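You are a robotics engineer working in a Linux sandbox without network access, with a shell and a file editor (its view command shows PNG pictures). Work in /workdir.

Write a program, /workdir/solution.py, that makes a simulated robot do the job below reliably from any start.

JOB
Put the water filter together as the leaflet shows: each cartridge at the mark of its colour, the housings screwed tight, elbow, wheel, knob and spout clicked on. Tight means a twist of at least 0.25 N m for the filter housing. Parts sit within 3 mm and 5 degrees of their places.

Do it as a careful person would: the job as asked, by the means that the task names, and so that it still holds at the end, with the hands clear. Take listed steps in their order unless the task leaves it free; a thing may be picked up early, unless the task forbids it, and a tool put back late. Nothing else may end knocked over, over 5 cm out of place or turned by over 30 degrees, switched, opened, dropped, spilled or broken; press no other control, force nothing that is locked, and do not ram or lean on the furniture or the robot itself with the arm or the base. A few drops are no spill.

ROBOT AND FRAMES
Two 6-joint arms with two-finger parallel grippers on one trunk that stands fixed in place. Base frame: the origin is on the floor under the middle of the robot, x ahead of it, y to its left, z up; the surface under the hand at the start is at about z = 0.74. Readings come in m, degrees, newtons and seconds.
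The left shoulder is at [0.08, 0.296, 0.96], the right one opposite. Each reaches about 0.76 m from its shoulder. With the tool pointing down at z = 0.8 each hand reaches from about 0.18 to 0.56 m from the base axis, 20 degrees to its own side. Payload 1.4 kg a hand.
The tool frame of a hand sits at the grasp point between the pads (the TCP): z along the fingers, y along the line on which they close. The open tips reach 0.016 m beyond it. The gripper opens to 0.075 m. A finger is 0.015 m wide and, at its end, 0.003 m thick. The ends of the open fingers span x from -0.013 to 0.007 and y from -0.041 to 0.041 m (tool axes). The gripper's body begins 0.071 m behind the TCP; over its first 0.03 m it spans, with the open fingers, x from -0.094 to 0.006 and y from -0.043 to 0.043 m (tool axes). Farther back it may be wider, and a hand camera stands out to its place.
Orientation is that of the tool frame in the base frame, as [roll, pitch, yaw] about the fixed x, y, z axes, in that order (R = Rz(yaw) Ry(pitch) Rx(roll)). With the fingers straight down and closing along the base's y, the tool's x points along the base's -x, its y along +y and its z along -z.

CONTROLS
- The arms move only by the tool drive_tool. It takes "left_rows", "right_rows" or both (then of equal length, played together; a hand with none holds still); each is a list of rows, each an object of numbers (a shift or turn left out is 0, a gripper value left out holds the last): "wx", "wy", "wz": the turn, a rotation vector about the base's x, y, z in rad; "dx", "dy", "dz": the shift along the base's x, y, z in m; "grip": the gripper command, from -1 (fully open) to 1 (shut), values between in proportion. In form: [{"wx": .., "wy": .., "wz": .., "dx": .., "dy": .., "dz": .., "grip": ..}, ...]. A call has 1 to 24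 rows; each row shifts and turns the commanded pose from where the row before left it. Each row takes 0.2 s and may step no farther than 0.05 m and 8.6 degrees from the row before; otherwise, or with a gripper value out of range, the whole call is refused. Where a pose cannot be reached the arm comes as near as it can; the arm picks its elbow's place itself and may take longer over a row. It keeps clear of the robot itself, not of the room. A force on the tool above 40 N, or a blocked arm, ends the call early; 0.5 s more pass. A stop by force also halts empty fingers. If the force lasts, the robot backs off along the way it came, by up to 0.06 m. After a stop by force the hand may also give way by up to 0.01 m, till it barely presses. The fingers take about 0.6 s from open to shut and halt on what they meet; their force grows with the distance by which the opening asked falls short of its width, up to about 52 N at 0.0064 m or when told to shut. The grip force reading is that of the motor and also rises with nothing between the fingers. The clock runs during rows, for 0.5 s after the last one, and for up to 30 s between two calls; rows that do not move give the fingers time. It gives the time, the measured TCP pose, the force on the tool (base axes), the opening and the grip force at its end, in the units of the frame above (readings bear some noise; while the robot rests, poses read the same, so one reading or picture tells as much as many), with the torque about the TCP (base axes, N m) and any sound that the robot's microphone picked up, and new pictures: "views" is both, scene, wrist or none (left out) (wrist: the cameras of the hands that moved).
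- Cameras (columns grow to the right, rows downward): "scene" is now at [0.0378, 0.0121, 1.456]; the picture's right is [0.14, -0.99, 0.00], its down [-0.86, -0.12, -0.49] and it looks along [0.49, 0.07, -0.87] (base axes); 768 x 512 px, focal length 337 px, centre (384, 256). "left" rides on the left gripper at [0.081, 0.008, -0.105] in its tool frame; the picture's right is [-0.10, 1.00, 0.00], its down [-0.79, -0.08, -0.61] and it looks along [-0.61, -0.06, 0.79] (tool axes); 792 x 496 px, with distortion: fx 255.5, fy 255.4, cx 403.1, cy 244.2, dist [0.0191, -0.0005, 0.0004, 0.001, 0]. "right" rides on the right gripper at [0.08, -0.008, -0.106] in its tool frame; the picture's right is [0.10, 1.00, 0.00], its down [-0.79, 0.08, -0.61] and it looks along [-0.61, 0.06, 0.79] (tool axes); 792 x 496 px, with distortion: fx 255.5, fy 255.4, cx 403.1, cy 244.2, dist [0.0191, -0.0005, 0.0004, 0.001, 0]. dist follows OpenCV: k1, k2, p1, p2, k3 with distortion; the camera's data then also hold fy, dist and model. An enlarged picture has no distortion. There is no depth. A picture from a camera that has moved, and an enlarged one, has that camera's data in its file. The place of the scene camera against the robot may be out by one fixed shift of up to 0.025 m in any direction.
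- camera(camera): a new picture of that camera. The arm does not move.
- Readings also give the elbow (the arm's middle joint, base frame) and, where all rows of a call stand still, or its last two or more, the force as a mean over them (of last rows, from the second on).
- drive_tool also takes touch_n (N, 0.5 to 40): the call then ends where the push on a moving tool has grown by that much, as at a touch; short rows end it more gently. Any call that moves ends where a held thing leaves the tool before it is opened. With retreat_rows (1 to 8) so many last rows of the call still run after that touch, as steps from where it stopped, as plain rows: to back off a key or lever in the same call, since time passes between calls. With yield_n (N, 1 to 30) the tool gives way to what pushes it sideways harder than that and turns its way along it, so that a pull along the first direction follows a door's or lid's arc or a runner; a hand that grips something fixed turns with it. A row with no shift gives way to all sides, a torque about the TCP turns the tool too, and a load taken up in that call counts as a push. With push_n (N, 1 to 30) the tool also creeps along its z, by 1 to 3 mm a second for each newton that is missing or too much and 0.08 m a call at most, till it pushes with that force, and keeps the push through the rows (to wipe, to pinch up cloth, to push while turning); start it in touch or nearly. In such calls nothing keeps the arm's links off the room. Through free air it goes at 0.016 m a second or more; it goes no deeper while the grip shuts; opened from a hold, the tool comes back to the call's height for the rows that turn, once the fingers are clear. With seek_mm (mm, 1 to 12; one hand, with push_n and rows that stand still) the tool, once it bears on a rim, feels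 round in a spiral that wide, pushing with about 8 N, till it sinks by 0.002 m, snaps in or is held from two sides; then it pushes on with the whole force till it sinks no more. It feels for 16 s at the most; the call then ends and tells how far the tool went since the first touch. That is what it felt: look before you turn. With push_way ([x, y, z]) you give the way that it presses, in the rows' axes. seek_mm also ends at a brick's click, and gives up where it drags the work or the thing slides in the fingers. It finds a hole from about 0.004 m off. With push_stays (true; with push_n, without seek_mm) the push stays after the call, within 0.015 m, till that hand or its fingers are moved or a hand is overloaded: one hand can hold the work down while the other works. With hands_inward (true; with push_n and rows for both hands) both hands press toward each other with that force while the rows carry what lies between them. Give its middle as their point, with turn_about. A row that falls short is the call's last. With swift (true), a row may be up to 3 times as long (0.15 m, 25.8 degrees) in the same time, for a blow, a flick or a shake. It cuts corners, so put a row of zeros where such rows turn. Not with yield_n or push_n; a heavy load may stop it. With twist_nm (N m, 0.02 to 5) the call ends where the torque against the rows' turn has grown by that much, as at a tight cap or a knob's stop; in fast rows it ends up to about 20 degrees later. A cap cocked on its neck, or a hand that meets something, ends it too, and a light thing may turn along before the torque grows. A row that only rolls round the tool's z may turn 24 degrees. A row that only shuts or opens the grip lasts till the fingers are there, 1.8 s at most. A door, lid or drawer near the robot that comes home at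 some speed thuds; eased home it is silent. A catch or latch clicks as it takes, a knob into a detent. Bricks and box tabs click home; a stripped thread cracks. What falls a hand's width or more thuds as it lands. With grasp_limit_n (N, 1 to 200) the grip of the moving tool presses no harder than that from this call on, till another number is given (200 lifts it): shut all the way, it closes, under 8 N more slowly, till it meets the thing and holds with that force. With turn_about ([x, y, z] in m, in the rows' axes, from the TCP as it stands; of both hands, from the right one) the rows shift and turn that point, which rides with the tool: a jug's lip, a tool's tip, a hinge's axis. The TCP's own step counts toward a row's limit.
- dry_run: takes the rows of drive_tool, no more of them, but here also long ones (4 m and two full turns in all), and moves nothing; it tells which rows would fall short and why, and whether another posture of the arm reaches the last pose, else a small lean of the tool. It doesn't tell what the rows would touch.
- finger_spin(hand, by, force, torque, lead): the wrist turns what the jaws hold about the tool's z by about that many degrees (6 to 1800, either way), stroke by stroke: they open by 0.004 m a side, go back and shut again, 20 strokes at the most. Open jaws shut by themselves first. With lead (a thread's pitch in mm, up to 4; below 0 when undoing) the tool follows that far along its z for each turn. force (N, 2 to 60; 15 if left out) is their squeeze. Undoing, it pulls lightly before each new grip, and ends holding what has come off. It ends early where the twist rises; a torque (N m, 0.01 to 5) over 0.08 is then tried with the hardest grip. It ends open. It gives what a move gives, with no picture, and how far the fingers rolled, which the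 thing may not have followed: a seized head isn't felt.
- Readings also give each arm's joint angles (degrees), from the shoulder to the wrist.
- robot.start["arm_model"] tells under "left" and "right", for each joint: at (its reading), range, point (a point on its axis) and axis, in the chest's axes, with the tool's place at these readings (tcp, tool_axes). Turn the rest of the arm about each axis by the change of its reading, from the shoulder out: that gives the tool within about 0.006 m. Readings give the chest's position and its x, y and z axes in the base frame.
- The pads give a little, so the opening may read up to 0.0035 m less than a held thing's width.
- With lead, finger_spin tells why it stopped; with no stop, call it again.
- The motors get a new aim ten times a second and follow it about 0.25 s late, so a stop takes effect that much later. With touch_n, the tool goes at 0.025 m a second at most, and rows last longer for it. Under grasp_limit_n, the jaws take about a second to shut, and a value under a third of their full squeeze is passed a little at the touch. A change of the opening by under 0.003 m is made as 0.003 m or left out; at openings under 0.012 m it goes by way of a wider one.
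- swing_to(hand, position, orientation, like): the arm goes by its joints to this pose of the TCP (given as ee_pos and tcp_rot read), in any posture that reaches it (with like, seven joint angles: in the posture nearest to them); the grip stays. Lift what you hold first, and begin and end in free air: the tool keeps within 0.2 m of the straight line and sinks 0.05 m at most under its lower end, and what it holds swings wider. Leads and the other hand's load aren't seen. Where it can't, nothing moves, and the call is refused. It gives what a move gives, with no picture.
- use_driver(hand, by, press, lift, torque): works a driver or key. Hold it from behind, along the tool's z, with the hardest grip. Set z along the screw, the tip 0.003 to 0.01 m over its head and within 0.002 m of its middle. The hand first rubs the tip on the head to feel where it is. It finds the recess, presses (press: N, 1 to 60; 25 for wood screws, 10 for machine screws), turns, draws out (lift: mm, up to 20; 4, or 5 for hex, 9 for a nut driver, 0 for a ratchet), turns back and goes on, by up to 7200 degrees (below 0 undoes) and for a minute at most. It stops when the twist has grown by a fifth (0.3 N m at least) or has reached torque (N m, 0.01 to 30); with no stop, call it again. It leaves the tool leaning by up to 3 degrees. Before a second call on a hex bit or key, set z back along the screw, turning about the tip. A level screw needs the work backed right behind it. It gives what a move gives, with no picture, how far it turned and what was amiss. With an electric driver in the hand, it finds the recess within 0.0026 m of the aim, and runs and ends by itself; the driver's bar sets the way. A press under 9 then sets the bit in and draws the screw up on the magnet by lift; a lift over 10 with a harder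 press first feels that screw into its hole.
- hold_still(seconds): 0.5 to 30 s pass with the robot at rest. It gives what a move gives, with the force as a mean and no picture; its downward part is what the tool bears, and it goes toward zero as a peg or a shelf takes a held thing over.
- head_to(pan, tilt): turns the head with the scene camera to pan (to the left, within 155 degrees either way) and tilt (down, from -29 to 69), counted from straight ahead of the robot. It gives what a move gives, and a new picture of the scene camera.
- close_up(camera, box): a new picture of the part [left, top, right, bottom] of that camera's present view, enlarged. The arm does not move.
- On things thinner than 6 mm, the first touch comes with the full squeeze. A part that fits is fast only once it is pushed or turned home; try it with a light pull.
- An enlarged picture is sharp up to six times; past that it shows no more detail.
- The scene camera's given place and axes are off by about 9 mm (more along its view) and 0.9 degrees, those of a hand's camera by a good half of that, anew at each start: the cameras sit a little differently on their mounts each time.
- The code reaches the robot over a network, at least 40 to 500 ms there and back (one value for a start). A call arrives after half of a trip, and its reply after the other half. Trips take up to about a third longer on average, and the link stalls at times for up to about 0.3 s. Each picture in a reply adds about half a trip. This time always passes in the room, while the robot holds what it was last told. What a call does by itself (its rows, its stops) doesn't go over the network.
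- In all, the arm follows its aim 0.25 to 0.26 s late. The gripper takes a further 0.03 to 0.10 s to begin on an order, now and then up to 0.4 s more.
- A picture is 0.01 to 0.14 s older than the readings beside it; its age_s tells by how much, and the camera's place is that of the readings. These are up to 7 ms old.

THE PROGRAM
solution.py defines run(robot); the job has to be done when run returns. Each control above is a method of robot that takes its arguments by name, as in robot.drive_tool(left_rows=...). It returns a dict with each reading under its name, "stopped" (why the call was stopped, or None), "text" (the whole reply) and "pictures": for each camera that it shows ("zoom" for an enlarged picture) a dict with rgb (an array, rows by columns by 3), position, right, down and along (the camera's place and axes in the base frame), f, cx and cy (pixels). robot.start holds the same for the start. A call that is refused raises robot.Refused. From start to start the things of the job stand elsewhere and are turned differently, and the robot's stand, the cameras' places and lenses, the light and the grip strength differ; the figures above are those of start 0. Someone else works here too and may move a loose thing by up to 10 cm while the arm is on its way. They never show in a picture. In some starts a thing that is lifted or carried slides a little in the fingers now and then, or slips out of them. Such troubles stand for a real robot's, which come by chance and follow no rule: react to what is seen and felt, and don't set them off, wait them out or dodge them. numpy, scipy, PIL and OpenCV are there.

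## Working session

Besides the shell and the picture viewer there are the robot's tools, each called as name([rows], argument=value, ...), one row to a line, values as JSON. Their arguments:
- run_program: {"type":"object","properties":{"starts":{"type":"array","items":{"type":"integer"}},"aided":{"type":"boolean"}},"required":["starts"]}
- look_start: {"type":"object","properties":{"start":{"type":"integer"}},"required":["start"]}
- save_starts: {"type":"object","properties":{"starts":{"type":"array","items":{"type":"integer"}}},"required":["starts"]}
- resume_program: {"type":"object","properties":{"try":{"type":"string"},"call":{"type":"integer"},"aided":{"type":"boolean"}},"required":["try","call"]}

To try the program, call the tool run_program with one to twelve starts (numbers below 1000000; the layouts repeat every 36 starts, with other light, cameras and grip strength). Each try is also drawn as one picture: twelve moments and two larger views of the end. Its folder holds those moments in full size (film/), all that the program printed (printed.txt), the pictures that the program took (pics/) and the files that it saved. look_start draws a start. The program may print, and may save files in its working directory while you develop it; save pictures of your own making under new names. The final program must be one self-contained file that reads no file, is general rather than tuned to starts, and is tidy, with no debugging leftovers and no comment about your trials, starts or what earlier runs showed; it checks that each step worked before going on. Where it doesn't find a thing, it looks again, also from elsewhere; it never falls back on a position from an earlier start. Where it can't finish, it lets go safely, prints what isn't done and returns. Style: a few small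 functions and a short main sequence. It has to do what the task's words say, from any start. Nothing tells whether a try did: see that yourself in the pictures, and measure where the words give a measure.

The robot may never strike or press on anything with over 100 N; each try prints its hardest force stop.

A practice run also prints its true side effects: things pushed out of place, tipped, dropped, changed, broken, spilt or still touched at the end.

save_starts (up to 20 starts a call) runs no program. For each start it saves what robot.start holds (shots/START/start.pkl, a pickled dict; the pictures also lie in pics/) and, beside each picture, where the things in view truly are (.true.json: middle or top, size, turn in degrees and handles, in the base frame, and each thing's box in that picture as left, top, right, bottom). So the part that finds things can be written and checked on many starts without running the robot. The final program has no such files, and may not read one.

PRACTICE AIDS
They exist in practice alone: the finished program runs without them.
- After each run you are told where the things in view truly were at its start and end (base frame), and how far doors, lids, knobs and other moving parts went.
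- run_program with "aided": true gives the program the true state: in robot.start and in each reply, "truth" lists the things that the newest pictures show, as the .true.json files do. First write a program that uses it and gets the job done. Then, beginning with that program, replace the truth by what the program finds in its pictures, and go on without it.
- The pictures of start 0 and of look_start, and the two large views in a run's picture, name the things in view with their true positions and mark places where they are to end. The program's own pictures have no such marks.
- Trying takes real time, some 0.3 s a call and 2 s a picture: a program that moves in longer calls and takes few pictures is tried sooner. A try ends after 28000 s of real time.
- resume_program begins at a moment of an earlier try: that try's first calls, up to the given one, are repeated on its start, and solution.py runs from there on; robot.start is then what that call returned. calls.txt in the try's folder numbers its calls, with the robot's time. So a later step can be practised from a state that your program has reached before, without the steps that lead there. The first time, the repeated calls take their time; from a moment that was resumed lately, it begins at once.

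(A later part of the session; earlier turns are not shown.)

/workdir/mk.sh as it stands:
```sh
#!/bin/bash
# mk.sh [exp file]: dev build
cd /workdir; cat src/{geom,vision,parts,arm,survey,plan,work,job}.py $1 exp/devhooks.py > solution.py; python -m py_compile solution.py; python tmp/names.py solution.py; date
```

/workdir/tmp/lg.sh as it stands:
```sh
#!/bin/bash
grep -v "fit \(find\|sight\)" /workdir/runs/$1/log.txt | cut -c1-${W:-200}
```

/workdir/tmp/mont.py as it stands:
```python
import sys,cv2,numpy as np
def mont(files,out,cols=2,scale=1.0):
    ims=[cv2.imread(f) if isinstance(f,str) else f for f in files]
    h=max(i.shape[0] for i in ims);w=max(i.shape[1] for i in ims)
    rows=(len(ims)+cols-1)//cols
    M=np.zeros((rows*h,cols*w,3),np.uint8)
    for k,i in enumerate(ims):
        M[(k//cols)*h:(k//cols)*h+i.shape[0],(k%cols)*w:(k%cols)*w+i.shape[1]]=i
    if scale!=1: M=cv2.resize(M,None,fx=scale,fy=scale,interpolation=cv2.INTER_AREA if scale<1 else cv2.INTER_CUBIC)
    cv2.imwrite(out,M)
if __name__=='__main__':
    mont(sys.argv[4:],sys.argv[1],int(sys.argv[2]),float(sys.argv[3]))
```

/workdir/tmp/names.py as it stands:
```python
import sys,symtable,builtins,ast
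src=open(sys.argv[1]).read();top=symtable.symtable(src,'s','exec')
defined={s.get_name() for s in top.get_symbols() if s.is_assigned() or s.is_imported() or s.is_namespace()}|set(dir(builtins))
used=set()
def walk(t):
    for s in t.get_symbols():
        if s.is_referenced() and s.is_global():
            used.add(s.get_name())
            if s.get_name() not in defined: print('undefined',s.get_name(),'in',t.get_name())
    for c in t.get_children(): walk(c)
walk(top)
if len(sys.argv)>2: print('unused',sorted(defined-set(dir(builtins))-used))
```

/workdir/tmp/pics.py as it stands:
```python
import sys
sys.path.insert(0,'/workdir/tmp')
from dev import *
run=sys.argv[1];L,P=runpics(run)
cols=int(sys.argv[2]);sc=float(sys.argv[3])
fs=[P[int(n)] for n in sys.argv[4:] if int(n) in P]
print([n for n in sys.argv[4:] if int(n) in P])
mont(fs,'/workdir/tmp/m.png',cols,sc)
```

```bash
cd /workdir && cat exp/full.py exp/devhooks.py
```

```text
def run(robot):
    cell, todo, first = resume(robot)
    try:
        if cell is None:
            cell = Cell(robot)
            DEV['draw'] = False
            for arm in cell.arms:
                persist(cell, calibrate, arm)
            persist(cell, survey, cell)
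            read_marks(cell)
            DEV['draw'] = True
            todo = [(i, cell.things.index(s[1])) for i, s in enumerate(steps(cell))]
        plan = steps(cell)
        for i, j in todo[first:]:
            checkpoint(cell, todo, i)
            say('=== STEP', i, cell.things[j].kind.name)
            persist(cell, mount, plan[i][0], cell.things[j], plan[i][2])
    except Setback as trouble:
        print(f"Stopped: {trouble}.")
    with suppress(Setback):
        persist(cell, stand_back, cell)
    undone = [thing.kind.name for thing in cell.things if thing.kind.grips and not sits_right(thing)]
    print("Not mounted: " + ", ".join(undone) if undone else "The water filter is put together.", 'setbacks', DEV.get('setbacks', 0))
    if cell.base.local is not None:
        snap(cell.head, apply(cell.base.X, lattice((-.2, .2), (-.06, .06), (0, .2))), 'end')


# ---- dev hooks
import sys, time, pickle, traceback
np.set_printoptions(precision=2, suppress=True, linewidth=220)
LOG, FITS, DEV = [], [], dict(n=0, draw=True, t=0.0, truth={})
_log = open('log.txt', 'w')
def say(*a):
    print('[%d %.0fs]' % (len(LOG), DEV['t']), *a, file=_log, flush=True)
def true_turn():
    t = DEV.get('yaws', {})
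    return 'TRUE %s' % {k[-5:]: (round((t[k] - t['filter base'] + 180) % 360 - 180, 1), DEV['tilts'][k]) for k in t if k[-5:] in ('elbow', 'spout') and 'filter base' in t}
def desc(T):
    h = np.cross(T[:3, 1], UP)
    return 'h%.0f l%.0f' % (bearing(h) / DEG, math.atan2(T[:3, 2] @ unit(h), -T[2, 2]) / DEG)
def state(arm, thing, seat, tag=''):
    X = inv(thing.cell.base.X) @ thing.X
    say(tag, 'off', (X - seat)[:3, 3] / MM, 'tilt', rotvec(X[:3, :3] @ seat[:3, :3].T) / DEG, 'F', arm.force, 'M', arm.torque, 'w %.1f' % (arm.width / MM))
def snap(eye, points, name, border=0.03):
    v = eye.zoom(np.atleast_2d(points), border, 0.1 * MM); cv2.imwrite('f%04d_%s.jpg' % (len(LOG), name), v.rgb[:, :, ::-1]); return v
def snap_whole(*eyes):
    DEV['setbacks'] = DEV.get('setbacks', 0) + 1
    for eye in eyes: cv2.imwrite('f%04d_whole_%s.jpg' % (len(LOG), eye.name), eye.whole().rgb[:, :, ::-1])
def checkpoint(cell, todo, i):
    meta = lambda p: {**p, 'rgb': p['rgb'].shape}
    owner = lambda t: None if t.carrier is None else 'base'
    st = dict(things=[(t.local, owner(t)) for t in cell.things], fast=[t.fast for t in cell.things], todo=todo, i=i, outline=cell.outline, order=[cell.things.index(c) for c in cell.cartridges],
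              arms=[(a.errors, a.sightings, a.aim, a.mount, meta(a.picture)) for a in cell.arms], head=(cell.head.mount, meta(cell.head.picture)), n=len(LOG), t=DEV['t'])
    pickle.dump(st, open('ck%02d.pkl' % i, 'wb')); say('checkpoint', i, 'call', len(LOG))
def resume(robot):
    if not robot.start['time_s']: return None, None, 0
    st = pickle.load(open('/workdir/resume.pkl', 'rb')); assert abs(st['t'] - robot.start['time_s']) < 0.5, (st['t'], robot.start['time_s'])
    full = lambda p: {**p, 'rgb': np.zeros(p['rgb'], np.uint8)}
    robot.start = dict(robot.start, pictures=dict(left=full(st['arms'][0][4]), right=full(st['arms'][1][4]), scene=full(st['head'][1])))
    cell = Cell(robot); cell.outline = st['outline']; cell.head.mount, cell.head.level_known = st['head'][0], True
    for a, x in zip(cell.arms, st['arms']): a.errors, a.sightings, a.aim, a.mount = x[:4]
    for t, (local, owner) in zip(cell.things, st['things']): t.local, t.carrier = local, cell.base if owner else None
    for t, f in zip(cell.things, st['fast']): t.fast = f
    cell.cartridges = [cell.things[k] for k in st['order']]; LOG.extend([None] * st['n']); DEV['t'] = st['t']
    return cell, st['todo'], st['i']
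def start_no():
    import os, re
    say(os.getcwd()); return int(re.findall(r'\d+', os.getcwd())[-1])
def ready(robot, arms=(0, 1)):
    cell = Cell(robot); d = DEV['draw']; DEV['draw'] = False
    for arm in cell.arms: park(arm, (Shape(box((150, 900), (-800, 800), (0, 920))), np.eye(4)))
    survey(cell)
    for i in arms: calibrate(cell.arms[i]); park(cell.arms[i])
    dumpcell('ready.pkl'); DEV['draw'] = d; return cell
class Recorder:
    def __init__(s, r):
        s._r, s.start, s.Refused = r, r.start, r.Refused; s._truth(r.start)
    def _truth(s, r):
        t = r.get('truth')
        if t:
            DEV['truth'] = t
            for x in (t['things'] if isinstance(t, dict) else t): DEV.setdefault('yaws', {})[x['name']] = x.get('yaw'); DEV.setdefault('tilts', {})[x['name']] = x.get('tilt')
    def __getattr__(s, name):
        def call(**k):
            r = getattr(s._r, name)(**k)
            LOG.append((name, k, {a: b for a, b in r.items() if a != 'pictures'}))
            DEV['t'] = r.get('time_s') or DEV['t']; s._truth(r)
            extra = [k for k in r if not k.startswith(('left', 'right', 'chest', 'head')) and k not in ('stops so far', 'stopped', 'text', 'time_s', 'pictures', 'truth')]
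            if name not in ('camera','close_up','head_to') and (r.get('stopped') or extra): say('  !!', name, r.get('stopped'), {k: r[k] for k in extra if not k.startswith('stopped')})
            return r
        return call
def overlay(view, shape, X, name):
    im = view.rgb[:, :, ::-1].copy()
    t = Trace(view, shape, X, X[:3, 3], gap=5); o, c = t.match(2)
    for uv, oo, cc in zip(t.uv, o, c):
        cv2.circle(im, tuple((uv * 8).round().astype(int)), 8, (0, 255, 0) if abs(oo) < 1.3 and cc > .3 else (0, 0, 255), -1, cv2.LINE_AA, 3)
    cv2.putText(im, name, (5, 20), 0, .7, (0, 255, 255), 2)
    cv2.imwrite('f%04d_%s.jpg' % (len(LOG), name.split()[0]), im)
_Fit = Fit.__init__
def _fit(self, shape, guess, views, pivot, spread, rough=True):
    _Fit(self, shape, guess, views, pivot, spread, rough)
    self.shape, self.views, self.guess = shape, views, guess
Fit.__init__ = _fit
def report(fit, name):
    if fit is None: return say(name, 'no fit')
    s = step_between(fit.guess, fit.X, fit.pivot)
    say('  fit', name, 'share %.2f n %d' % (fit.share, fit.count), 'at', fit.X[:3, 3] / MM, 'step', s[:3] / MM, s[3:] / DEG, 'sd', np.sqrt(np.diag(fit.covariance))[:3] / MM)
    if DEV.get('keep'): FITS.append((name, [(v.picture, v.T) for v in fit.views], fit.X, fit.share))
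    if DEV['draw'] and not (name.startswith('strayed') and fit.share > 0.6): overlay(fit.views[0], fit.shape, fit.X, '%s %.2f' % (name.replace(' ', '_'), fit.share))
_find = Cell.find
def _find2(self, thing, eye, view):
    t = time.process_time(); fit = _find(self, thing, eye, view); report(fit, 'find ' + thing.kind.name); return fit
Cell.find = _find2
_sight = Arm.sight
def _sight2(self, fit, *a, **k):
    _sight(self, fit, *a, **k); report(fit, 'sight ' + self.name)
Arm.sight = _sight2
_cfit = Cell.fit
def _cfit2(self, thing, *a, **k):
    fit = _cfit(self, thing, *a, **k)
    if sys._getframe(1).f_code.co_name not in ('<genexpr>', '<listcomp>', 'find'): report(fit, sys._getframe(1).f_code.co_name + ' ' + thing.kind.name)
    return fit
Cell.fit = _cfit2
_cinit = Cell.__init__
def _cinit2(self, robot):
    _cinit(self, robot); DEV['cell'] = self
Cell.__init__ = _cinit2
def dumpcell(name='cell.pkl'):
    c = DEV['cell']
    pickle.dump(([(t.kind.name, None if t.local is None else t.X) for t in c.things], [(a.errors, a.q, a.width, a.mount) for a in c.arms], c.outline), open(name, 'wb'))
_run = run
def run(robot):
    try: _run(Recorder(robot))
    except Exception:
        say(traceback.format_exc()); print(traceback.format_exc()[-600:])
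    if 'cell' in DEV: dumpcell()
    if FITS: pickle.dump(FITS, open('fits.pkl', 'wb'))
    pickle.dump(LOG, open('log.pkl', 'wb')); say('cpu', time.process_time())
```

```bash
cd /workdir && W=190 tmp/lg.sh 040_start508 | grep -v "  fit" | sed -n '446,500p;600,660p' | cut -c1-190; ls runs/040_start508 | tail -40
```

```text
[1199 1781s] take spout right h-4 l57 [ 0.  0. 54.]
[1209 1812s] gripped spout 16.2 err [-0.44 -0.26 -0.02]
[1212 1816s] bring True h-14 l60 [ 0.49 -0.    0.77]
[1227 1840s] match_turn best -2.0 [(0.0, 0, -2.0, 1.5), (0.6, 40, -2.6, 0.87), (0.65, 23, -1.5, 1.45), (0.67, 63, -2.5, 1.11)] TRUE {}
[1228 1846s] trued TRUE {}
[1229 1847s]    down 37 [ 0.49  0.81 38.95] [-0.5 -0.5  0.1]
[1230 1848s]    down 34 [ 1.4   0.47 36.86] [ 2.6  1.7 -0.4]
[1231 1849s]    down 31 [ 0.29 -0.8  33.09] [ 0.1 -0.5  0.8]
[1232 1850s]    down 28 [-0.07 -0.36 29.99] [ 0.5  1.2 -0.1]
[1233 1851s]    down 25 [-0.16  0.8  27.28] [0.3 0.7 1.2]
[1234 1852s]    down 22 [ 0.05 -0.15 23.4 ] [0.8 0.4 0.5]
[1235 1853s]    down 19 [ 0.47 -0.28 21.61] [0.7 1.5 0.3]
[1236 1854s]    down 16 [ 0.49 -0.29 19.32] [-0.8  0.1 -0.4]
[1237 1855s]    down 13 [ 1.65  0.21 19.01] [-2.2 -0.8 -0.1]
[1238 1856s]    down 10 [ 2.73  1.3  18.72] [-1.4 -0.4  1.3]
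[1239 1860s]    coaxed [ 2.23  1.39 17.86] [0.3 1.9 4.1]
[1240 1861s]    relaxed [ 3.61  0.31 19.39] [0.4 2.2 0.3]
[1244 1863s] lined up off [ 2.52 -3.36 38.47] tilt [-2.7   0.11 -0.26] F [-0.4 -0.3 -1.8] M [0.01 0.   0.02] w 16.2
[1255 1884s] match_turn best 2.0 [(0.62, 29, 2.2, 1.06), (0.53, 19, 2.9, 1.22), (0.42, 31, 3.0, 1.04), (0.69, 52, 0.5, 1.19)] TRUE {}
[1256 1891s] trued TRUE {}
[1257 1892s]    down 38 [-0.51 -0.21 37.2 ] [ 2.   0.1 -0.8]
[1258 1893s]    down 35 [-0.05  0.37 36.3 ] [ 0.2 -1.1 -0.8]
[1259 1894s]    down 32 [ 0.47  0.81 35.2 ] [-0.3  0.2 -0.2]
[1260 1895s]    down 29 [-0.31  0.62 32.12] [-0.1  0.2 -1. ]
[1261 1896s]    down 26 [ 0.7  -0.23 28.93] [-1.8 -1.9  0.8]
[1262 1897s]    down 23 [ 0.22  0.77 25.93] [-0.3  0.1  0.3]
[1263 1898s]    down 20 [-0.68 -0.42 21.96] [-0.8 -0.2  0.2]
[1264 1899s]    down 17 [-0.06 -0.31 19.66] [ 0.2  0.5 -0.9]
[1265 1900s]    down 14 [ 1.51  0.1  19.47] [1.1 2.1 1.5]
[1266 1901s]    down 11 [ 1.95  0.9  19.37] [-2.6 -3.4  1.9]
[1267 1904s]    coaxed [-0.17  0.99 18.12] [1.7 1.  2.7]
[1268 1906s]    relaxed [ 1.34  0.08 20.16] [ 1.5  1.2 -0.9]
[1272 1907s] lined up off [ 1.59 -1.63 37.91] tilt [ 0.17 -0.73  0.45] F [ 0.4 -0.3 -1.1] M [ 0.   -0.01 -0.04] w 16.2
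[1284 1930s] match_turn best -2.0 [(0.0, 0, -2.0, 1.5), (0.52, 27, -1.5, 1.45), (0.56, 36, -2.4, 0.85), (0.79, 63, -2.7, 1.05)] TRUE {}
[1285 1936s] trued TRUE {}
[1286 1937s]    down 39 [-0.18 -0.22 40.94] [-2.3 -4.2 -0.5]
[1287 1938s]    down 36 [-0.09 -0.29 38.94] [-0.4  0.1  1.2]
[1288 1939s]    down 33 [ 0.34  0.42 36.53] [ 0.3  0.4 -0.3]
[1289 1940s]    down 30 [ 0.44  0.48 34.04] [-0.4  0.1 -0.5]
[1290 1941s]    down 27 [-0.15  0.03 30.56] [0.7 0.5 0.6]
[1291 1942s]    down 24 [ 0.26  0.08 26.86] [-0.6  0.   0. ]
[1292 1943s]    down 21 [ 0.77  0.47 24.66] [0.  0.1 1. ]
[1293 1944s]    down 18 [-0.35 -1.03 22.2 ] [ 0.5  0.7 -0.3]
[1294 1945s]    down 15 [ 0.47 -0.65 19.3 ] [ 1.3  1.7 -0.2]
[1295 1946s]    down 12 [ 1.15  0.88 18.78] [-1.2 -1.1  1.9]
[1296 1947s]    down 9 [ 2.23  1.89 18.58] [-1.1 -1.1  2.4]
[1297 1950s]    coaxed [ 0.27  2.74 17.32] [-2.6 -1.7  5. ]
[1298 1952s]    relaxed [ 1.48  2.05 19.14] [-1.8 -2.5  0.1]
[1302 1953s] lined up off [ 2.54 -3.08 37.95] tilt [-3.04  0.08 -0.13] F [-0.6  0.  -1.2] M [ 0.02 -0.01  0.02] w 16.2
[1314 1976s] match_turn best -2.0 [(0.47, 19, -0.6, 1.1), (0.66, 61, -2.4, 0.65), (0.43, 21, -2.3, 1.24), (0.71, 49, -2.2, 1.18)] TRUE {}
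[1315 1982s] trued TRUE {}
[1316 1983s]    down 37 [ 0.37  0.25 37.94] [0.1 0.2 0.3]
[1317 1984s]    down 34 [ 0.84  1.28 37.74] [-1.3  0.  -0.4]
[1318 1985s]    down 31 [ 0.76  0.5  35.56] [-0.4  1.1 -0.5]
[1319 1986s]    down 28 [-0.24  1.01 32.46] [-0.4  0.7 -1. ]
[1500 2273s]    relaxed [ 0.75 -0.29 19.29] [-2.5 -1.6 -0.1]
[1504 2274s] lined up off [ 3.67 -1.92 38.46] tilt [-1.22 -0.52  0.1 ] F [ 2.9  3.6 -1.3] M [ 0.04 -0.01  0.01] w 16.1
[1504 2274s] SETBACK Setback('the spout does not go on') ['persist', 'mount', 'plug', 'insert']
[1512 2280s] bring True h30 l60 [0.5  0.   0.78]
[1529 2311s] match_turn best -4.0 [(0.6, 62, -2.7, 0.63), (0.64, 89, -3.0, 0.64), (0.57, 28, -3.8, 0.92), (0.63, 49, -3.5, 1.13)] TRUE {}
[1530 2318s] trued TRUE {}
[1531 2319s]    down 39 [ 0.15 -0.45 40.46] [-0.5  0.8 -0.6]
[1532 2320s]    down 36 [-0.    0.57 38.54] [-1.8 -1.7  0.3]
[1533 2321s]    down 33 [ 0.29  0.88 35.55] [-0.2  0.1  0.6]
[1534 2322s]    down 30 [ 0.68 -0.03 33.57] [0.2 0.4 0.1]
[1535 2323s]    down 27 [ 0.39  0.02 29.89] [ 0.1  0.5 -0.5]
[1536 2324s]    down 24 [-0.8  -0.4  27.51] [-0.2 -0.2  0.8]
[1537 2325s]    down 21 [-1.06 -0.26 22.92] [-0.9 -2.1  1.1]
[1538 2326s]    down 18 [ 0.13 -0.73 20.14] [-0.2 -0.3  0.5]
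[1539 2327s]    down 15 [ 1.77  0.65 19.22] [-0.2 -0.7  0.8]
[1540 2328s]    down 12 [ 3.05  1.85 19.32] [-0.4  0.   0.5]
[1541 2332s]    coaxed [ 2.03  0.73 18.  ] [1.8 2.1 2.5]
[1542 2333s]    relaxed [ 2.85  1.72 19.48] [-3.2 -1.5  0.6]
[1546 2335s] lined up off [ 2.85 -3.67 39.06] tilt [-2.99 -2.32  0.56] F [ 0.4 -0.1 -1.2] M [ 0.05 -0.02  0.01] w 16.1
[1558 2361s] match_turn best -2.0 [(0.31, 36, -3.6, 0.59), (0.61, 28, -3.9, 0.74), (0.38, 32, -2.0, 0.95), (0.46, 48, -1.9, 1.06)] TRUE {}
[1559 2368s] trued TRUE {}
[1560 2369s]    down 39 [ 0.75  0.25 38.82] [ 0.8 -0.2 -0.5]
[1561 2370s]    down 36 [ 0.14  0.19 37.44] [ 0.4 -0.2 -0.4]
[1562 2371s]    down 33 [-0.67  0.41 34.85] [0.7 0.2 0.5]
[1563 2372s]    down 30 [ 0.18 -0.22 31.17] [-0.7 -1.2  0.7]
[1564 2373s]    down 27 [ 0.84 -0.16 29.08] [1.1 0.3 0. ]
[1565 2374s]    down 24 [-0.05  0.11 26.09] [0.2 0.4 1. ]
[1566 2375s]    down 21 [ 0.26  0.17 22.8 ] [-0.2 -0.5  0.1]
[1567 2376s]    down 18 [-0.15  0.1  20.42] [ 0.6 -0.8 -0.3]
[1568 2377s]    down 15 [ 1.2   1.18 19.72] [-1.  -0.5  0.6]
[1569 2378s]    down 12 [ 3.58  1.53 19.64] [-1.6 -1.3  2.4]
[1570 2381s]    coaxed [ 1.01  1.08 17.98] [1.3 0.6 3. ]
[1571 2383s]    relaxed [ 2.61  1.11 20.1 ] [0.7 0.5 1.1]
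[1575 2384s] lined up off [ 2.43 -1.99 38.16] tilt [-0.15 -0.25 -0.13] F [ 3.4  0.9 -2.2] M [ 0.04 -0.04  0.01] w 16.1
[1587 2411s] match_turn best 2.0 [(0.49, 47, 1.5, 0.42), (0.58, 71, 1.6, 0.41), (0.79, 19, 0.5, 1.08), (0.6, 50, 0.7, 1.13)] TRUE {}
[1588 2418s] trued TRUE {}
[1589 2419s]    down 40 [-1.16 -1.42 39.6 ] [-3.  -1.7  0.2]
[1590 2420s]    down 37 [-0.43 -0.74 35.89] [ 0.7  0.6 -0.1]
[1591 2421s]    down 34 [-0.43  0.03 33.19] [-0.9  0.3  0.1]
[1592 2422s]    down 31 [-0.29  0.64 30.09] [-1.8 -0.1 -0.3]
[1593 2423s]    down 28 [ 0.38  1.6  27.59] [-1.4 -0.5  1. ]
[1594 2424s]    down 25 [ 1.58  0.45 26.82] [ 0.3  0.2 -0.4]
[1595 2425s]    down 22 [ 1.7   0.75 22.83] [0.6 0.2 0.6]
[1596 2426s]    down 19 [ 0.72  0.42 20.15] [0. 0. 0.]
[1597 2427s]    down 16 [ 1.55  2.12 19.94] [-2.3 -1.6  1.9]
[1598 2428s]    down 13 [ 3.77  2.04 18.36] [-2.  -0.7  0.7]
[1599 2429s]    down 10 [ 4.35  2.51 15.57] [ 0.7  0.2 -0.4]
[1600 2430s]    down 7 [ 4.37  2.61 11.88] [-0.5  0.7  0.7]
[1601 2431s]    down 4 [ 4.46  2.45 10.1 ] [ 0.8  0.3 -0.1]
[1602 2434s]    coaxed [2.71 2.55 4.15] [5.3 3.5 0. ]
[1603 2436s]    relaxed [4.92 2.21 6.06] [ 1.7  2.6 -1. ]
[1604 2440s]    coaxed [ 3.03  1.86 -0.63] [2.9 1.6 1.3]
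[1605 2441s]    relaxed [4.6  2.69 1.77] [-1.1 -1.6 -0.4]
[1619 2470s] match_turn best 2.0 [(0.62, 13, 1.4, 1.38), (0.0, 0, 2.0, 1.5), (0.78, 123, 2.9, 0.8), (0.84, 121, 2.5, 0.28)] TRUE {}
[1619 2470s] sight spout True 167.71430991379876 TRUE {}
[1619 2470s] swivel 167.71430991379876 right h89 l75 [ 80.   0. 119.] -113.14287327586585
[1628 2498s] gripped spout 8.1 err [ 0.87 -2.71  1.66]
[1644 2540s] match_turn best 2.0 [(0.8, 157, 1.4, 0.23), (0.77, 134, 1.5, 0.32), (0.8, 143, 1.1, 0.7), (0.91, 177, 1.0, 0.27)] TRUE {}
[1644 2540s] sight spout True 55.8257504695958 TRUE {}
[1644 2540s] swivel 55.82575046959581 left h-8 l75 [ 80.   0. 119.] -57.82575046959581
[1653 2567s] gripped spout 8.0 err [ 0.41 -3.49  0.45]
f1528_look_at_base_base.jpg
f1544_look_at_base_base.jpg
f1545_look_at_base_base.jpg
f1546_look_in_hand_spout.jpg
f1556_look_at_base_base.jpg
f1557_look_at_base_base.jpg
f1573_look_at_base_base.jpg
f1574_look_at_base_base.jpg
f1575_look_in_hand_spout.jpg
f1585_look_at_base_base.jpg
f1586_look_at_base_base.jpg
f1617_look_at_base_base.jpg
f1618_look_at_base_base.jpg
f1623_look_spout.jpg
f1625_look_spout.jpg
f1642_look_at_base_base.jpg
f1643_look_at_base_base.jpg
f1648_look_spout.jpg
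f1650_look_spout.jpg
f1666_look_at_base_base.jpg
f1667_look_at_base_base.jpg
f1672_look_spout.jpg
f1674_look_spout.jpg
f1678_look_at_base_base.jpg
f1679_look_at_base_base.jpg
f1680_look_in_hand_spout.jpg
f1689_look_at_base_base.jpg
f1690_look_at_base_base.jpg
f1703_look_at_base_base.jpg
f1704_look_at_base_base.jpg
f1726_look_at_base_base.jpg
f1727_look_at_base_base.jpg
f1729_end.jpg
film
film.png
log.pkl
log.txt
pics
printed.txt
solution.py
```

```bash
cd /workdir && W=200 tmp/lg.sh 040_start508 | grep -n "" | sed -n '/take spout/,/down 37/p' | cut -c1-200 | head -40; ls runs/040_start508/f12[0-6]*; python tmp/mont.py tmp/m.png 3 0.7 runs/040_start508/f12{04,06,15,16,17,25,26,42,43,44}*.jpg 2>&1 | tail -1
```

```text
849:[1199 1781s] take spout right h-4 l57 [ 0.  0. 54.]
850:[1205 1805s]   fit look spout share 0.70 n 135 at [ 518.27 -181.62  743.64] step [ 5.64 -0.78  0.72] [-0.22  0.02 -3.28] sd [1.36 0.23 0.54]
851:[1207 1808s]   fit look spout share 0.61 n 113 at [ 517.63 -184.07  743.96] step [-0.05 -2.04  0.32] [ 0.   -0.02  0.98] sd [1.28 0.33 0.67]
852:[1209 1812s] gripped spout 16.2 err [-0.44 -0.26 -0.02]
853:[1212 1816s] bring True h-14 l60 [ 0.49 -0.    0.77]
854:[1214 1819s]   fit look_at_base base share 0.90 n 101 at [476.4  160.79 740.02] step [ 1.13 -0.04  0.  ] [ 0.01  0.   -0.1 ] sd [0.47 0.23 0.1 ]
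855:[1215 1819s]   fit look_at_base base share 0.84 n 93 at [476.44 162.02 740.12] step [-0.16  1.18 -0.06] [ 0.07 -0.09 -0.05] sd [0.81 0.21 0.41]
856:[1216 1819s]   fit look_in_hand spout share 0.69 n 96 at [494.37   0.42 825.04] step [-0.12  0.4   0.57] [-0.09 -0.07 -0.05] sd [0.93 0.22 0.34]
857:[1216 1819s]   fit look_in_hand spout share 0.82 n 87 at [486.07   2.05 828.98] step [-1.96  0.81  4.12] [1.23 6.77 0.47] sd [1.78 0.35 0.45]
858:[1225 1840s]   fit look_at_base base share 0.91 n 101 at [476.42 160.81 740.02] step [ 0.13 -1.19  0.  ] [0.   0.   0.05] sd [0.47 0.23 0.1 ]
859:[1226 1840s]   fit look_at_base base share 0.00 n 0 at [476.42 160.81 740.02] step [ 0.  0. -0.] [-0. -0. -0.] sd [1.3 1.3 1.3]
860:[1227 1840s] match_turn best -2.0 [(0.0, 0, -2.0, 1.5), (0.6, 40, -2.6, 0.87), (0.65, 23, -1.5, 1.45), (0.67, 63, -2.5, 1.11)] TRUE {}
861:[1228 1846s] trued TRUE {}
862:[1229 1847s]    down 37 [ 0.49  0.81 38.95] [-0.5 -0.5  0.1]
runs/040_start508/f1205_look_spout.jpg
runs/040_start508/f1207_look_spout.jpg
runs/040_start508/f1214_look_at_base_base.jpg
runs/040_start508/f1215_look_at_base_base.jpg
runs/040_start508/f1216_look_in_hand_spout.jpg
runs/040_start508/f1225_look_at_base_base.jpg
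runs/040_start508/f1226_look_at_base_base.jpg
runs/040_start508/f1242_look_at_base_base.jpg
runs/040_start508/f1243_look_at_base_base.jpg
runs/040_start508/f1244_look_in_hand_spout.jpg
runs/040_start508/f1253_look_at_base_base.jpg
runs/040_start508/f1254_look_at_base_base.jpg
AttributeError: 'NoneType' object has no attribute 'shape'
```

```bash
cd /workdir && python tmp/mont.py tmp/m.png 2 1 runs/040_start508/f{1207,1216,1244,1243}*.jpg; python tmp/pics.py 040_start508 1 1 1216 >/dev/null 2>&1; cp tmp/m.png tmp/m2.png;  python tmp/mont.py tmp/m.png 2 1 runs/040_start508/f{1207,1216,1244,1243}*.jpg; W=200 tmp/lg.sh 040_start508 | grep "look_in_hand spout" | cut -c1-200
```

```text
[1216 1819s]   fit look_in_hand spout share 0.69 n 96 at [494.37   0.42 825.04] step [-0.12  0.4   0.57] [-0.09 -0.07 -0.05] sd [0.93 0.22 0.34]
[1216 1819s]   fit look_in_hand spout share 0.82 n 87 at [486.07   2.05 828.98] step [-1.96  0.81  4.12] [1.23 6.77 0.47] sd [1.78 0.35 0.45]
[1244 1863s]   fit look_in_hand spout share 0.71 n 93 at [492.07  -3.03 814.27] step [-0.01  0.35  0.58] [ 0.02 -0.14 -0.06] sd [0.87 0.21 0.33]
[1244 1863s]   fit look_in_hand spout share 0.73 n 86 at [496.8   -4.01 814.58] step [1.43 0.06 0.95] [-0.69 -3.6   0.5 ] sd [1.8  0.36 0.48]
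[1272 1907s]   fit look_in_hand spout share 0.71 n 95 at [494.35  -3.36 814.32] step [-0.01  0.3   0.56] [ 0.14 -0.11  0.02] sd [0.86 0.21 0.31]
[1272 1907s]   fit look_in_hand spout share 0.79 n 87 at [487.24  -1.85 817.78] step [-1.82  0.74  3.77] [ 1.28  5.49 -0.01] sd [1.21 0.25 0.34]
[1302 1953s]   fit look_in_hand spout share 0.71 n 93 at [492.29  -2.55 814.03] step [0.06 0.32 0.56] [ 0.12 -0.14  0.01] sd [0.88 0.21 0.33]
[1302 1953s]   fit look_in_hand spout share 0.71 n 84 at [498.13  -3.77 814.26] step [1.59 0.   0.84] [-0.82 -4.68  0.75] sd [1.94 0.4  0.59]
[1331 1998s]   fit look_in_hand spout share 0.62 n 96 at [492.7   -2.24 815.18] step [0.03 0.3  0.51] [ 0.19 -0.08  0.08] sd [0.92 0.22 0.34]
[1331 1998s]   fit look_in_hand spout share 0.67 n 86 at [498.    -3.33 815.37] step [ 2.12 -0.1   0.76] [-0.53 -3.46  0.5 ] sd [1.61 0.34 0.48]
[1358 2045s]   fit look_in_hand spout share 0.69 n 97 at [494.94  -3.69 815.18] step [-0.02  0.34  0.54] [ 0.18 -0.06  0.11] sd [0.9  0.22 0.32]
[1358 2045s]   fit look_in_hand spout share 0.71 n 86 at [500.34  -4.81 815.75] step [1.26 0.09 0.97] [-0.77 -4.38  1.05] sd [1.68 0.36 0.48]
[1388 2092s]   fit look_in_hand spout share 0.71 n 97 at [493.66  -1.58 816.45] step [-0.01  0.35  0.55] [ 0.17 -0.08  0.14] sd [0.84 0.21 0.3 ]
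[1388 2092s]   fit look_in_hand spout share 0.79 n 82 at [493.64  -1.58 819.87] step [-1.    0.57  3.99] [-0.07 -1.1   0.6 ] sd [1.71 0.34 0.5 ]
[1417 2137s]   fit look_in_hand spout share 0.73 n 95 at [495.51  -1.59 815.19] step [-0.01  0.37  0.6 ] [ 0.15 -0.18  0.16] sd [0.81 0.2  0.29]
[1417 2137s]   fit look_in_hand spout share 0.82 n 87 at [489.14  -0.17 818.55] step [-2.25  0.86  3.76] [ 1.11  4.18 -0.28] sd [1.18 0.24 0.36]
[1446 2184s]   fit look_in_hand spout share 0.68 n 96 at [491.27  -2.23 814.21] step [-0.05  0.39  0.52] [ 0.17 -0.02  0.15] sd [0.92 0.22 0.35]
[1446 2184s]   fit look_in_hand spout share 0.76 n 84 at [497.99  -3.73 814.23] step [ 2.54 -0.25  0.6 ] [-0.72 -4.37  0.72] sd [1.66 0.37 0.56]
[1476 2232s]   fit look_in_hand spout share 0.66 n 96 at [492.04  -1.93 816.31] step [-0.03  0.41  0.53] [ 0.19 -0.02  0.19] sd [0.88 0.21 0.33]
[1476 2232s]   fit look_in_hand spout share 0.75 n 85 at [499.54  -3.69 816.29] step [ 3.07 -0.37  0.53] [-0.85 -4.64  0.72] sd [1.99 0.4  0.6 ]
[1504 2274s]   fit look_in_hand spout share 0.72 n 95 at [493.34  -3.3  814.51] step [-0.07  0.45  0.61] [ 0.11 -0.19  0.21] sd [0.9  0.21 0.31]
[1504 2274s]   fit look_in_hand spout share 0.78 n 78 at [492.75  -3.13 818.24] step [-0.85  0.64  4.34] [ 0.1  -0.38  0.56] sd [1.86 0.37 0.62]
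[1516 2284s]   fit look_in_hand spout share 0.73 n 96 at [493.84   1.12 822.61] step [-0.48  0.25  0.62] [0.29 0.25 0.08] sd [0.74 0.52 0.33]
[1516 2284s]   fit look_in_hand spout share 0.75 n 91 at [494.01   1.3  823.56] step [-2.47 -1.1   1.53] [ 1.89 -2.03 -0.06] sd [1.17 0.84 0.43]
[1546 2335s]   fit look_in_hand spout share 0.74 n 95 at [492.33  -3.77 815.44] step [-0.41  0.29  0.47] [0.17 0.26 0.28] sd [0.7  0.5  0.37]
[1546 2335s]   fit look_in_hand spout share 0.71 n 89 at [493.28  -3.11 815.83] step [-2.02 -0.86  0.99] [ 2.07 -2.46 -0.06] sd [1.44 1.03 0.41]
[1575 2384s]   fit look_in_hand spout share 0.77 n 97 at [493.19  -2.04 814.96] step [-0.33  0.29  0.5 ] [0.2  0.17 0.21] sd [0.76 0.52 0.35]
[1575 2384s]   fit look_in_hand spout share 0.71 n 90 at [496.17   0.   815.36] step [-0.12  0.42  0.81] [ 2.2  -2.75  0.61] sd [1.18 0.81 0.39]
[1680 2625s]   fit look_in_hand spout share 0.71 n 141 at [495.19  -0.58 774.8 ] step [ 0.13 -0.01  0.92] [ 0.5   1.35 -0.48] sd [0.35 0.29 0.4 ]
[1680 2625s]   fit look_in_hand spout share 0.75 n 143 at [495.39  -0.27 776.55] step [-0.1   0.32  2.64] [ 0.47  0.91 -0.16] sd [0.41 0.31 0.41]
```

View /workdir/tmp/m.png

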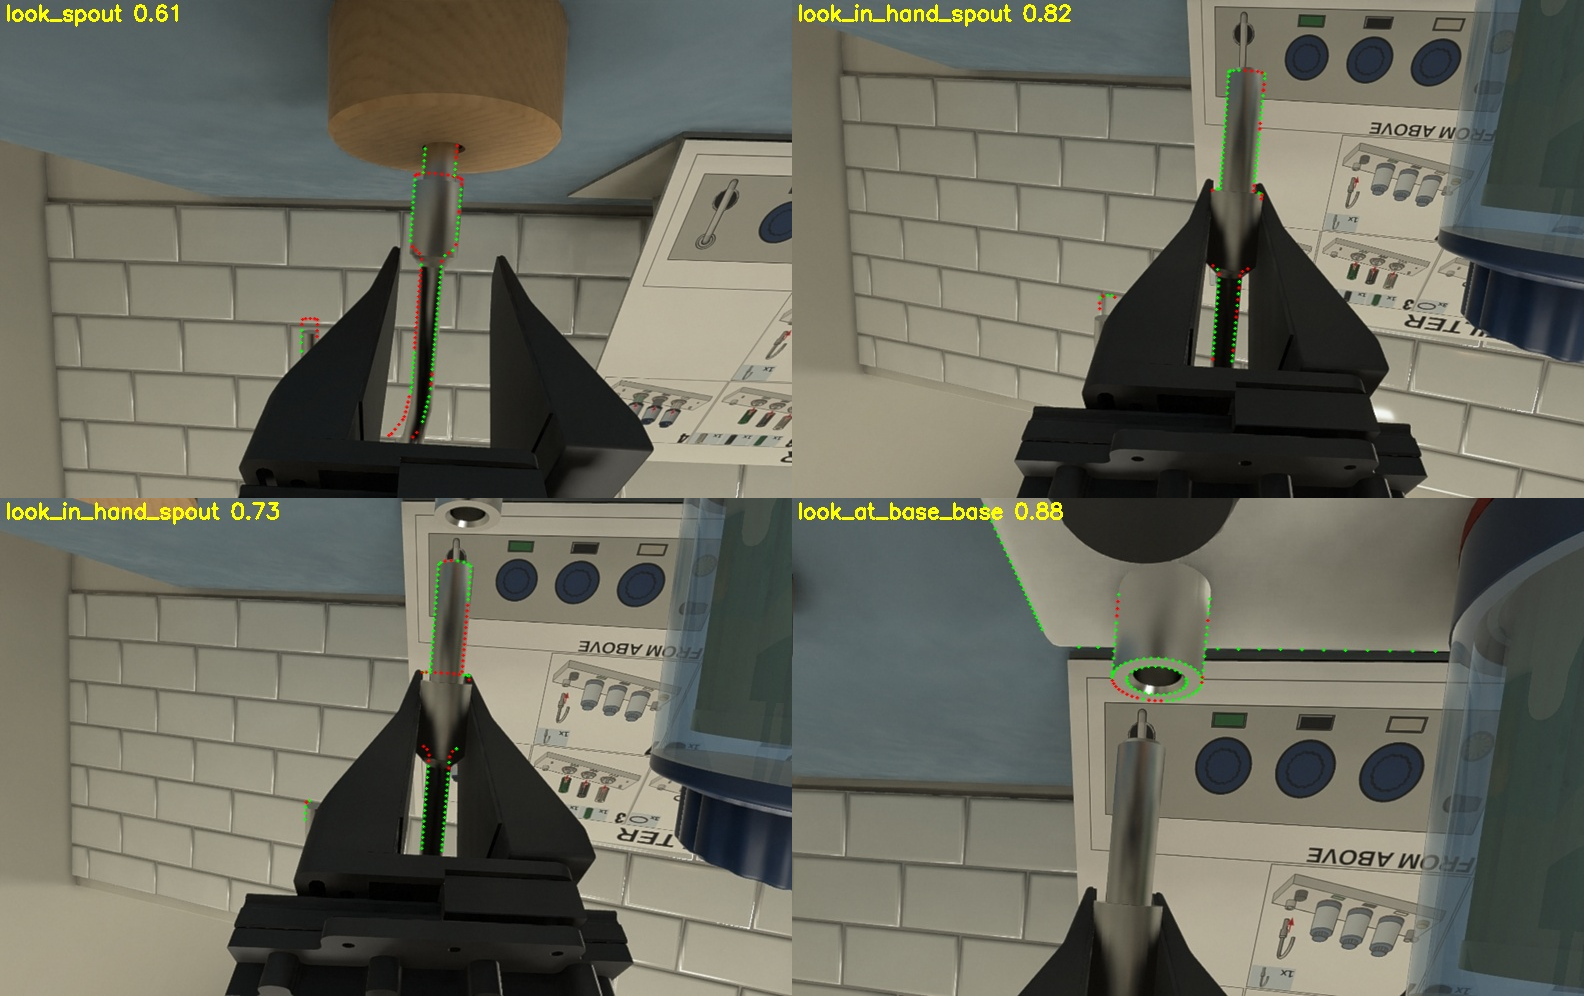

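```bash
cd /workdir && for r in runs/0{34,36,37,40}_start*; do echo -n "$(basename $r):$(grep -c trued $r/log.txt) "; done; echo; for r in runs/0{36,37,40}_start*; do echo "$(basename $r) $(awk '/=== STEP 12/{f=1} f' $r/log.txt | grep -B3 -m1 'sight spout\|swivel\|press grip' | grep relaxed | tail -1 | cut -c1-90) $(awk '/=== STEP 12/{f=1} f' $r/log.txt | grep 'take spout' | tail -1| cut -d']' -f2-)"; done
```

```text
034_start238:1 034_start239:1 034_start240:1 034_start241:1 034_start242:1 034_start243:1 034_start244:1 034_start245:1 034_start246:2 034_start247:1 034_start248:0 034_start249:0 036_start329:1 036_start332:1 036_start338:1 036_start341:1 036_start342:2 036_start343:1 036_start344:1 036_start345:0 036_start356:1 036_start357:1 036_start358:1 036_start359:5 037_start360:1 037_start361:1 037_start362:1 037_start363:1 037_start364:1 037_start365:1 037_start366:1 037_start367:1 037_start377:5 037_start379:1 037_start381:1 037_start413:8 040_start500:1 040_start501:1 040_start502:1 040_start503:1 040_start504:0 040_start505:2 040_start506:1 040_start507:1 040_start508:13 040_start509:1 040_start510:1 040_start511:1 
036_start329   take spout right h-8 l74 [ 0.  0. 88.]
036_start332   take spout right h-6 l74 [ 0.  0. 88.]
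036_start338   take spout right h-35 l57 [ 0.  0. 54.]
036_start341   take spout right h-15 l57 [ 0.  0. 54.]
036_start342   take spout right h-25 l58 [ 0.  0. 54.]
036_start343   take spout right h-31 l58 [ 0.  0. 54.]
036_start344   take spout right h-23 l59 [ 0.  0. 54.]
036_start345  
036_start356   take spout right h-27 l76 [ 0.  0. 88.]
036_start357   take spout right h-8 l69 [ 0.  0. 88.]
036_start358   take spout right h-29 l58 [ 0.  0. 54.]
036_start359   take spout right h-24 l58 [ 0.  0. 54.]
037_start360   take spout left h-19 l58 [ 0.  0. 54.]
037_start361   take spout left h-52 l64 [ 0.  0. 54.]
037_start362   take spout right h-18 l58 [ 0.  0. 54.]
037_start363   take spout right h-15 l57 [ 0.  0. 54.]
037_start364   take spout left h-34 l56 [ 0.  0. 54.]
037_start365   take spout right h-10 l74 [ 0.  0. 88.]
037_start366   take spout right h-40 l57 [ 0.  0. 54.]
037_start367   take spout right h-25 l58 [ 0.  0. 54.]
037_start377   take spout right h-14 l57 [ 0.  0. 54.]
037_start379   take spout right h-31 l58 [ 0.  0. 54.]
037_start381   take spout left h-48 l57 [ 0.  0. 54.]
037_start413   take spout right h-14 l58 [ 0.  0. 54.]
040_start500   take spout right h-28 l75 [ 0.  0. 88.]
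040_start501   take spout right h-8 l69 [ 0.  0. 88.]
040_start502   take spout right h-30 l58 [ 0.  0. 54.]
040_start503   take spout right h-25 l58 [ 0.  0. 54.]
040_start504  
040_start505   take spout left h-57 l74 [ 0.  0. 88.]
040_start506   take spout right h-19 l57 [ 0.  0. 54.]
040_start507   take spout right h-14 l57 [ 0.  0. 54.]
040_start508   take spout right h-4 l57 [ 0.  0. 54.]
040_start509   take spout right h-10 l74 [ 0.  0. 88.]
040_start510   take spout right h-39 l57 [ 0.  0. 54.]
040_start511   take spout right h-25 l57 [ 0.  0. 54.]
```

```bash
cd /workdir && ./mk.sh exp/full.py
```

```text
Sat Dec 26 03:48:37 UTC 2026
```

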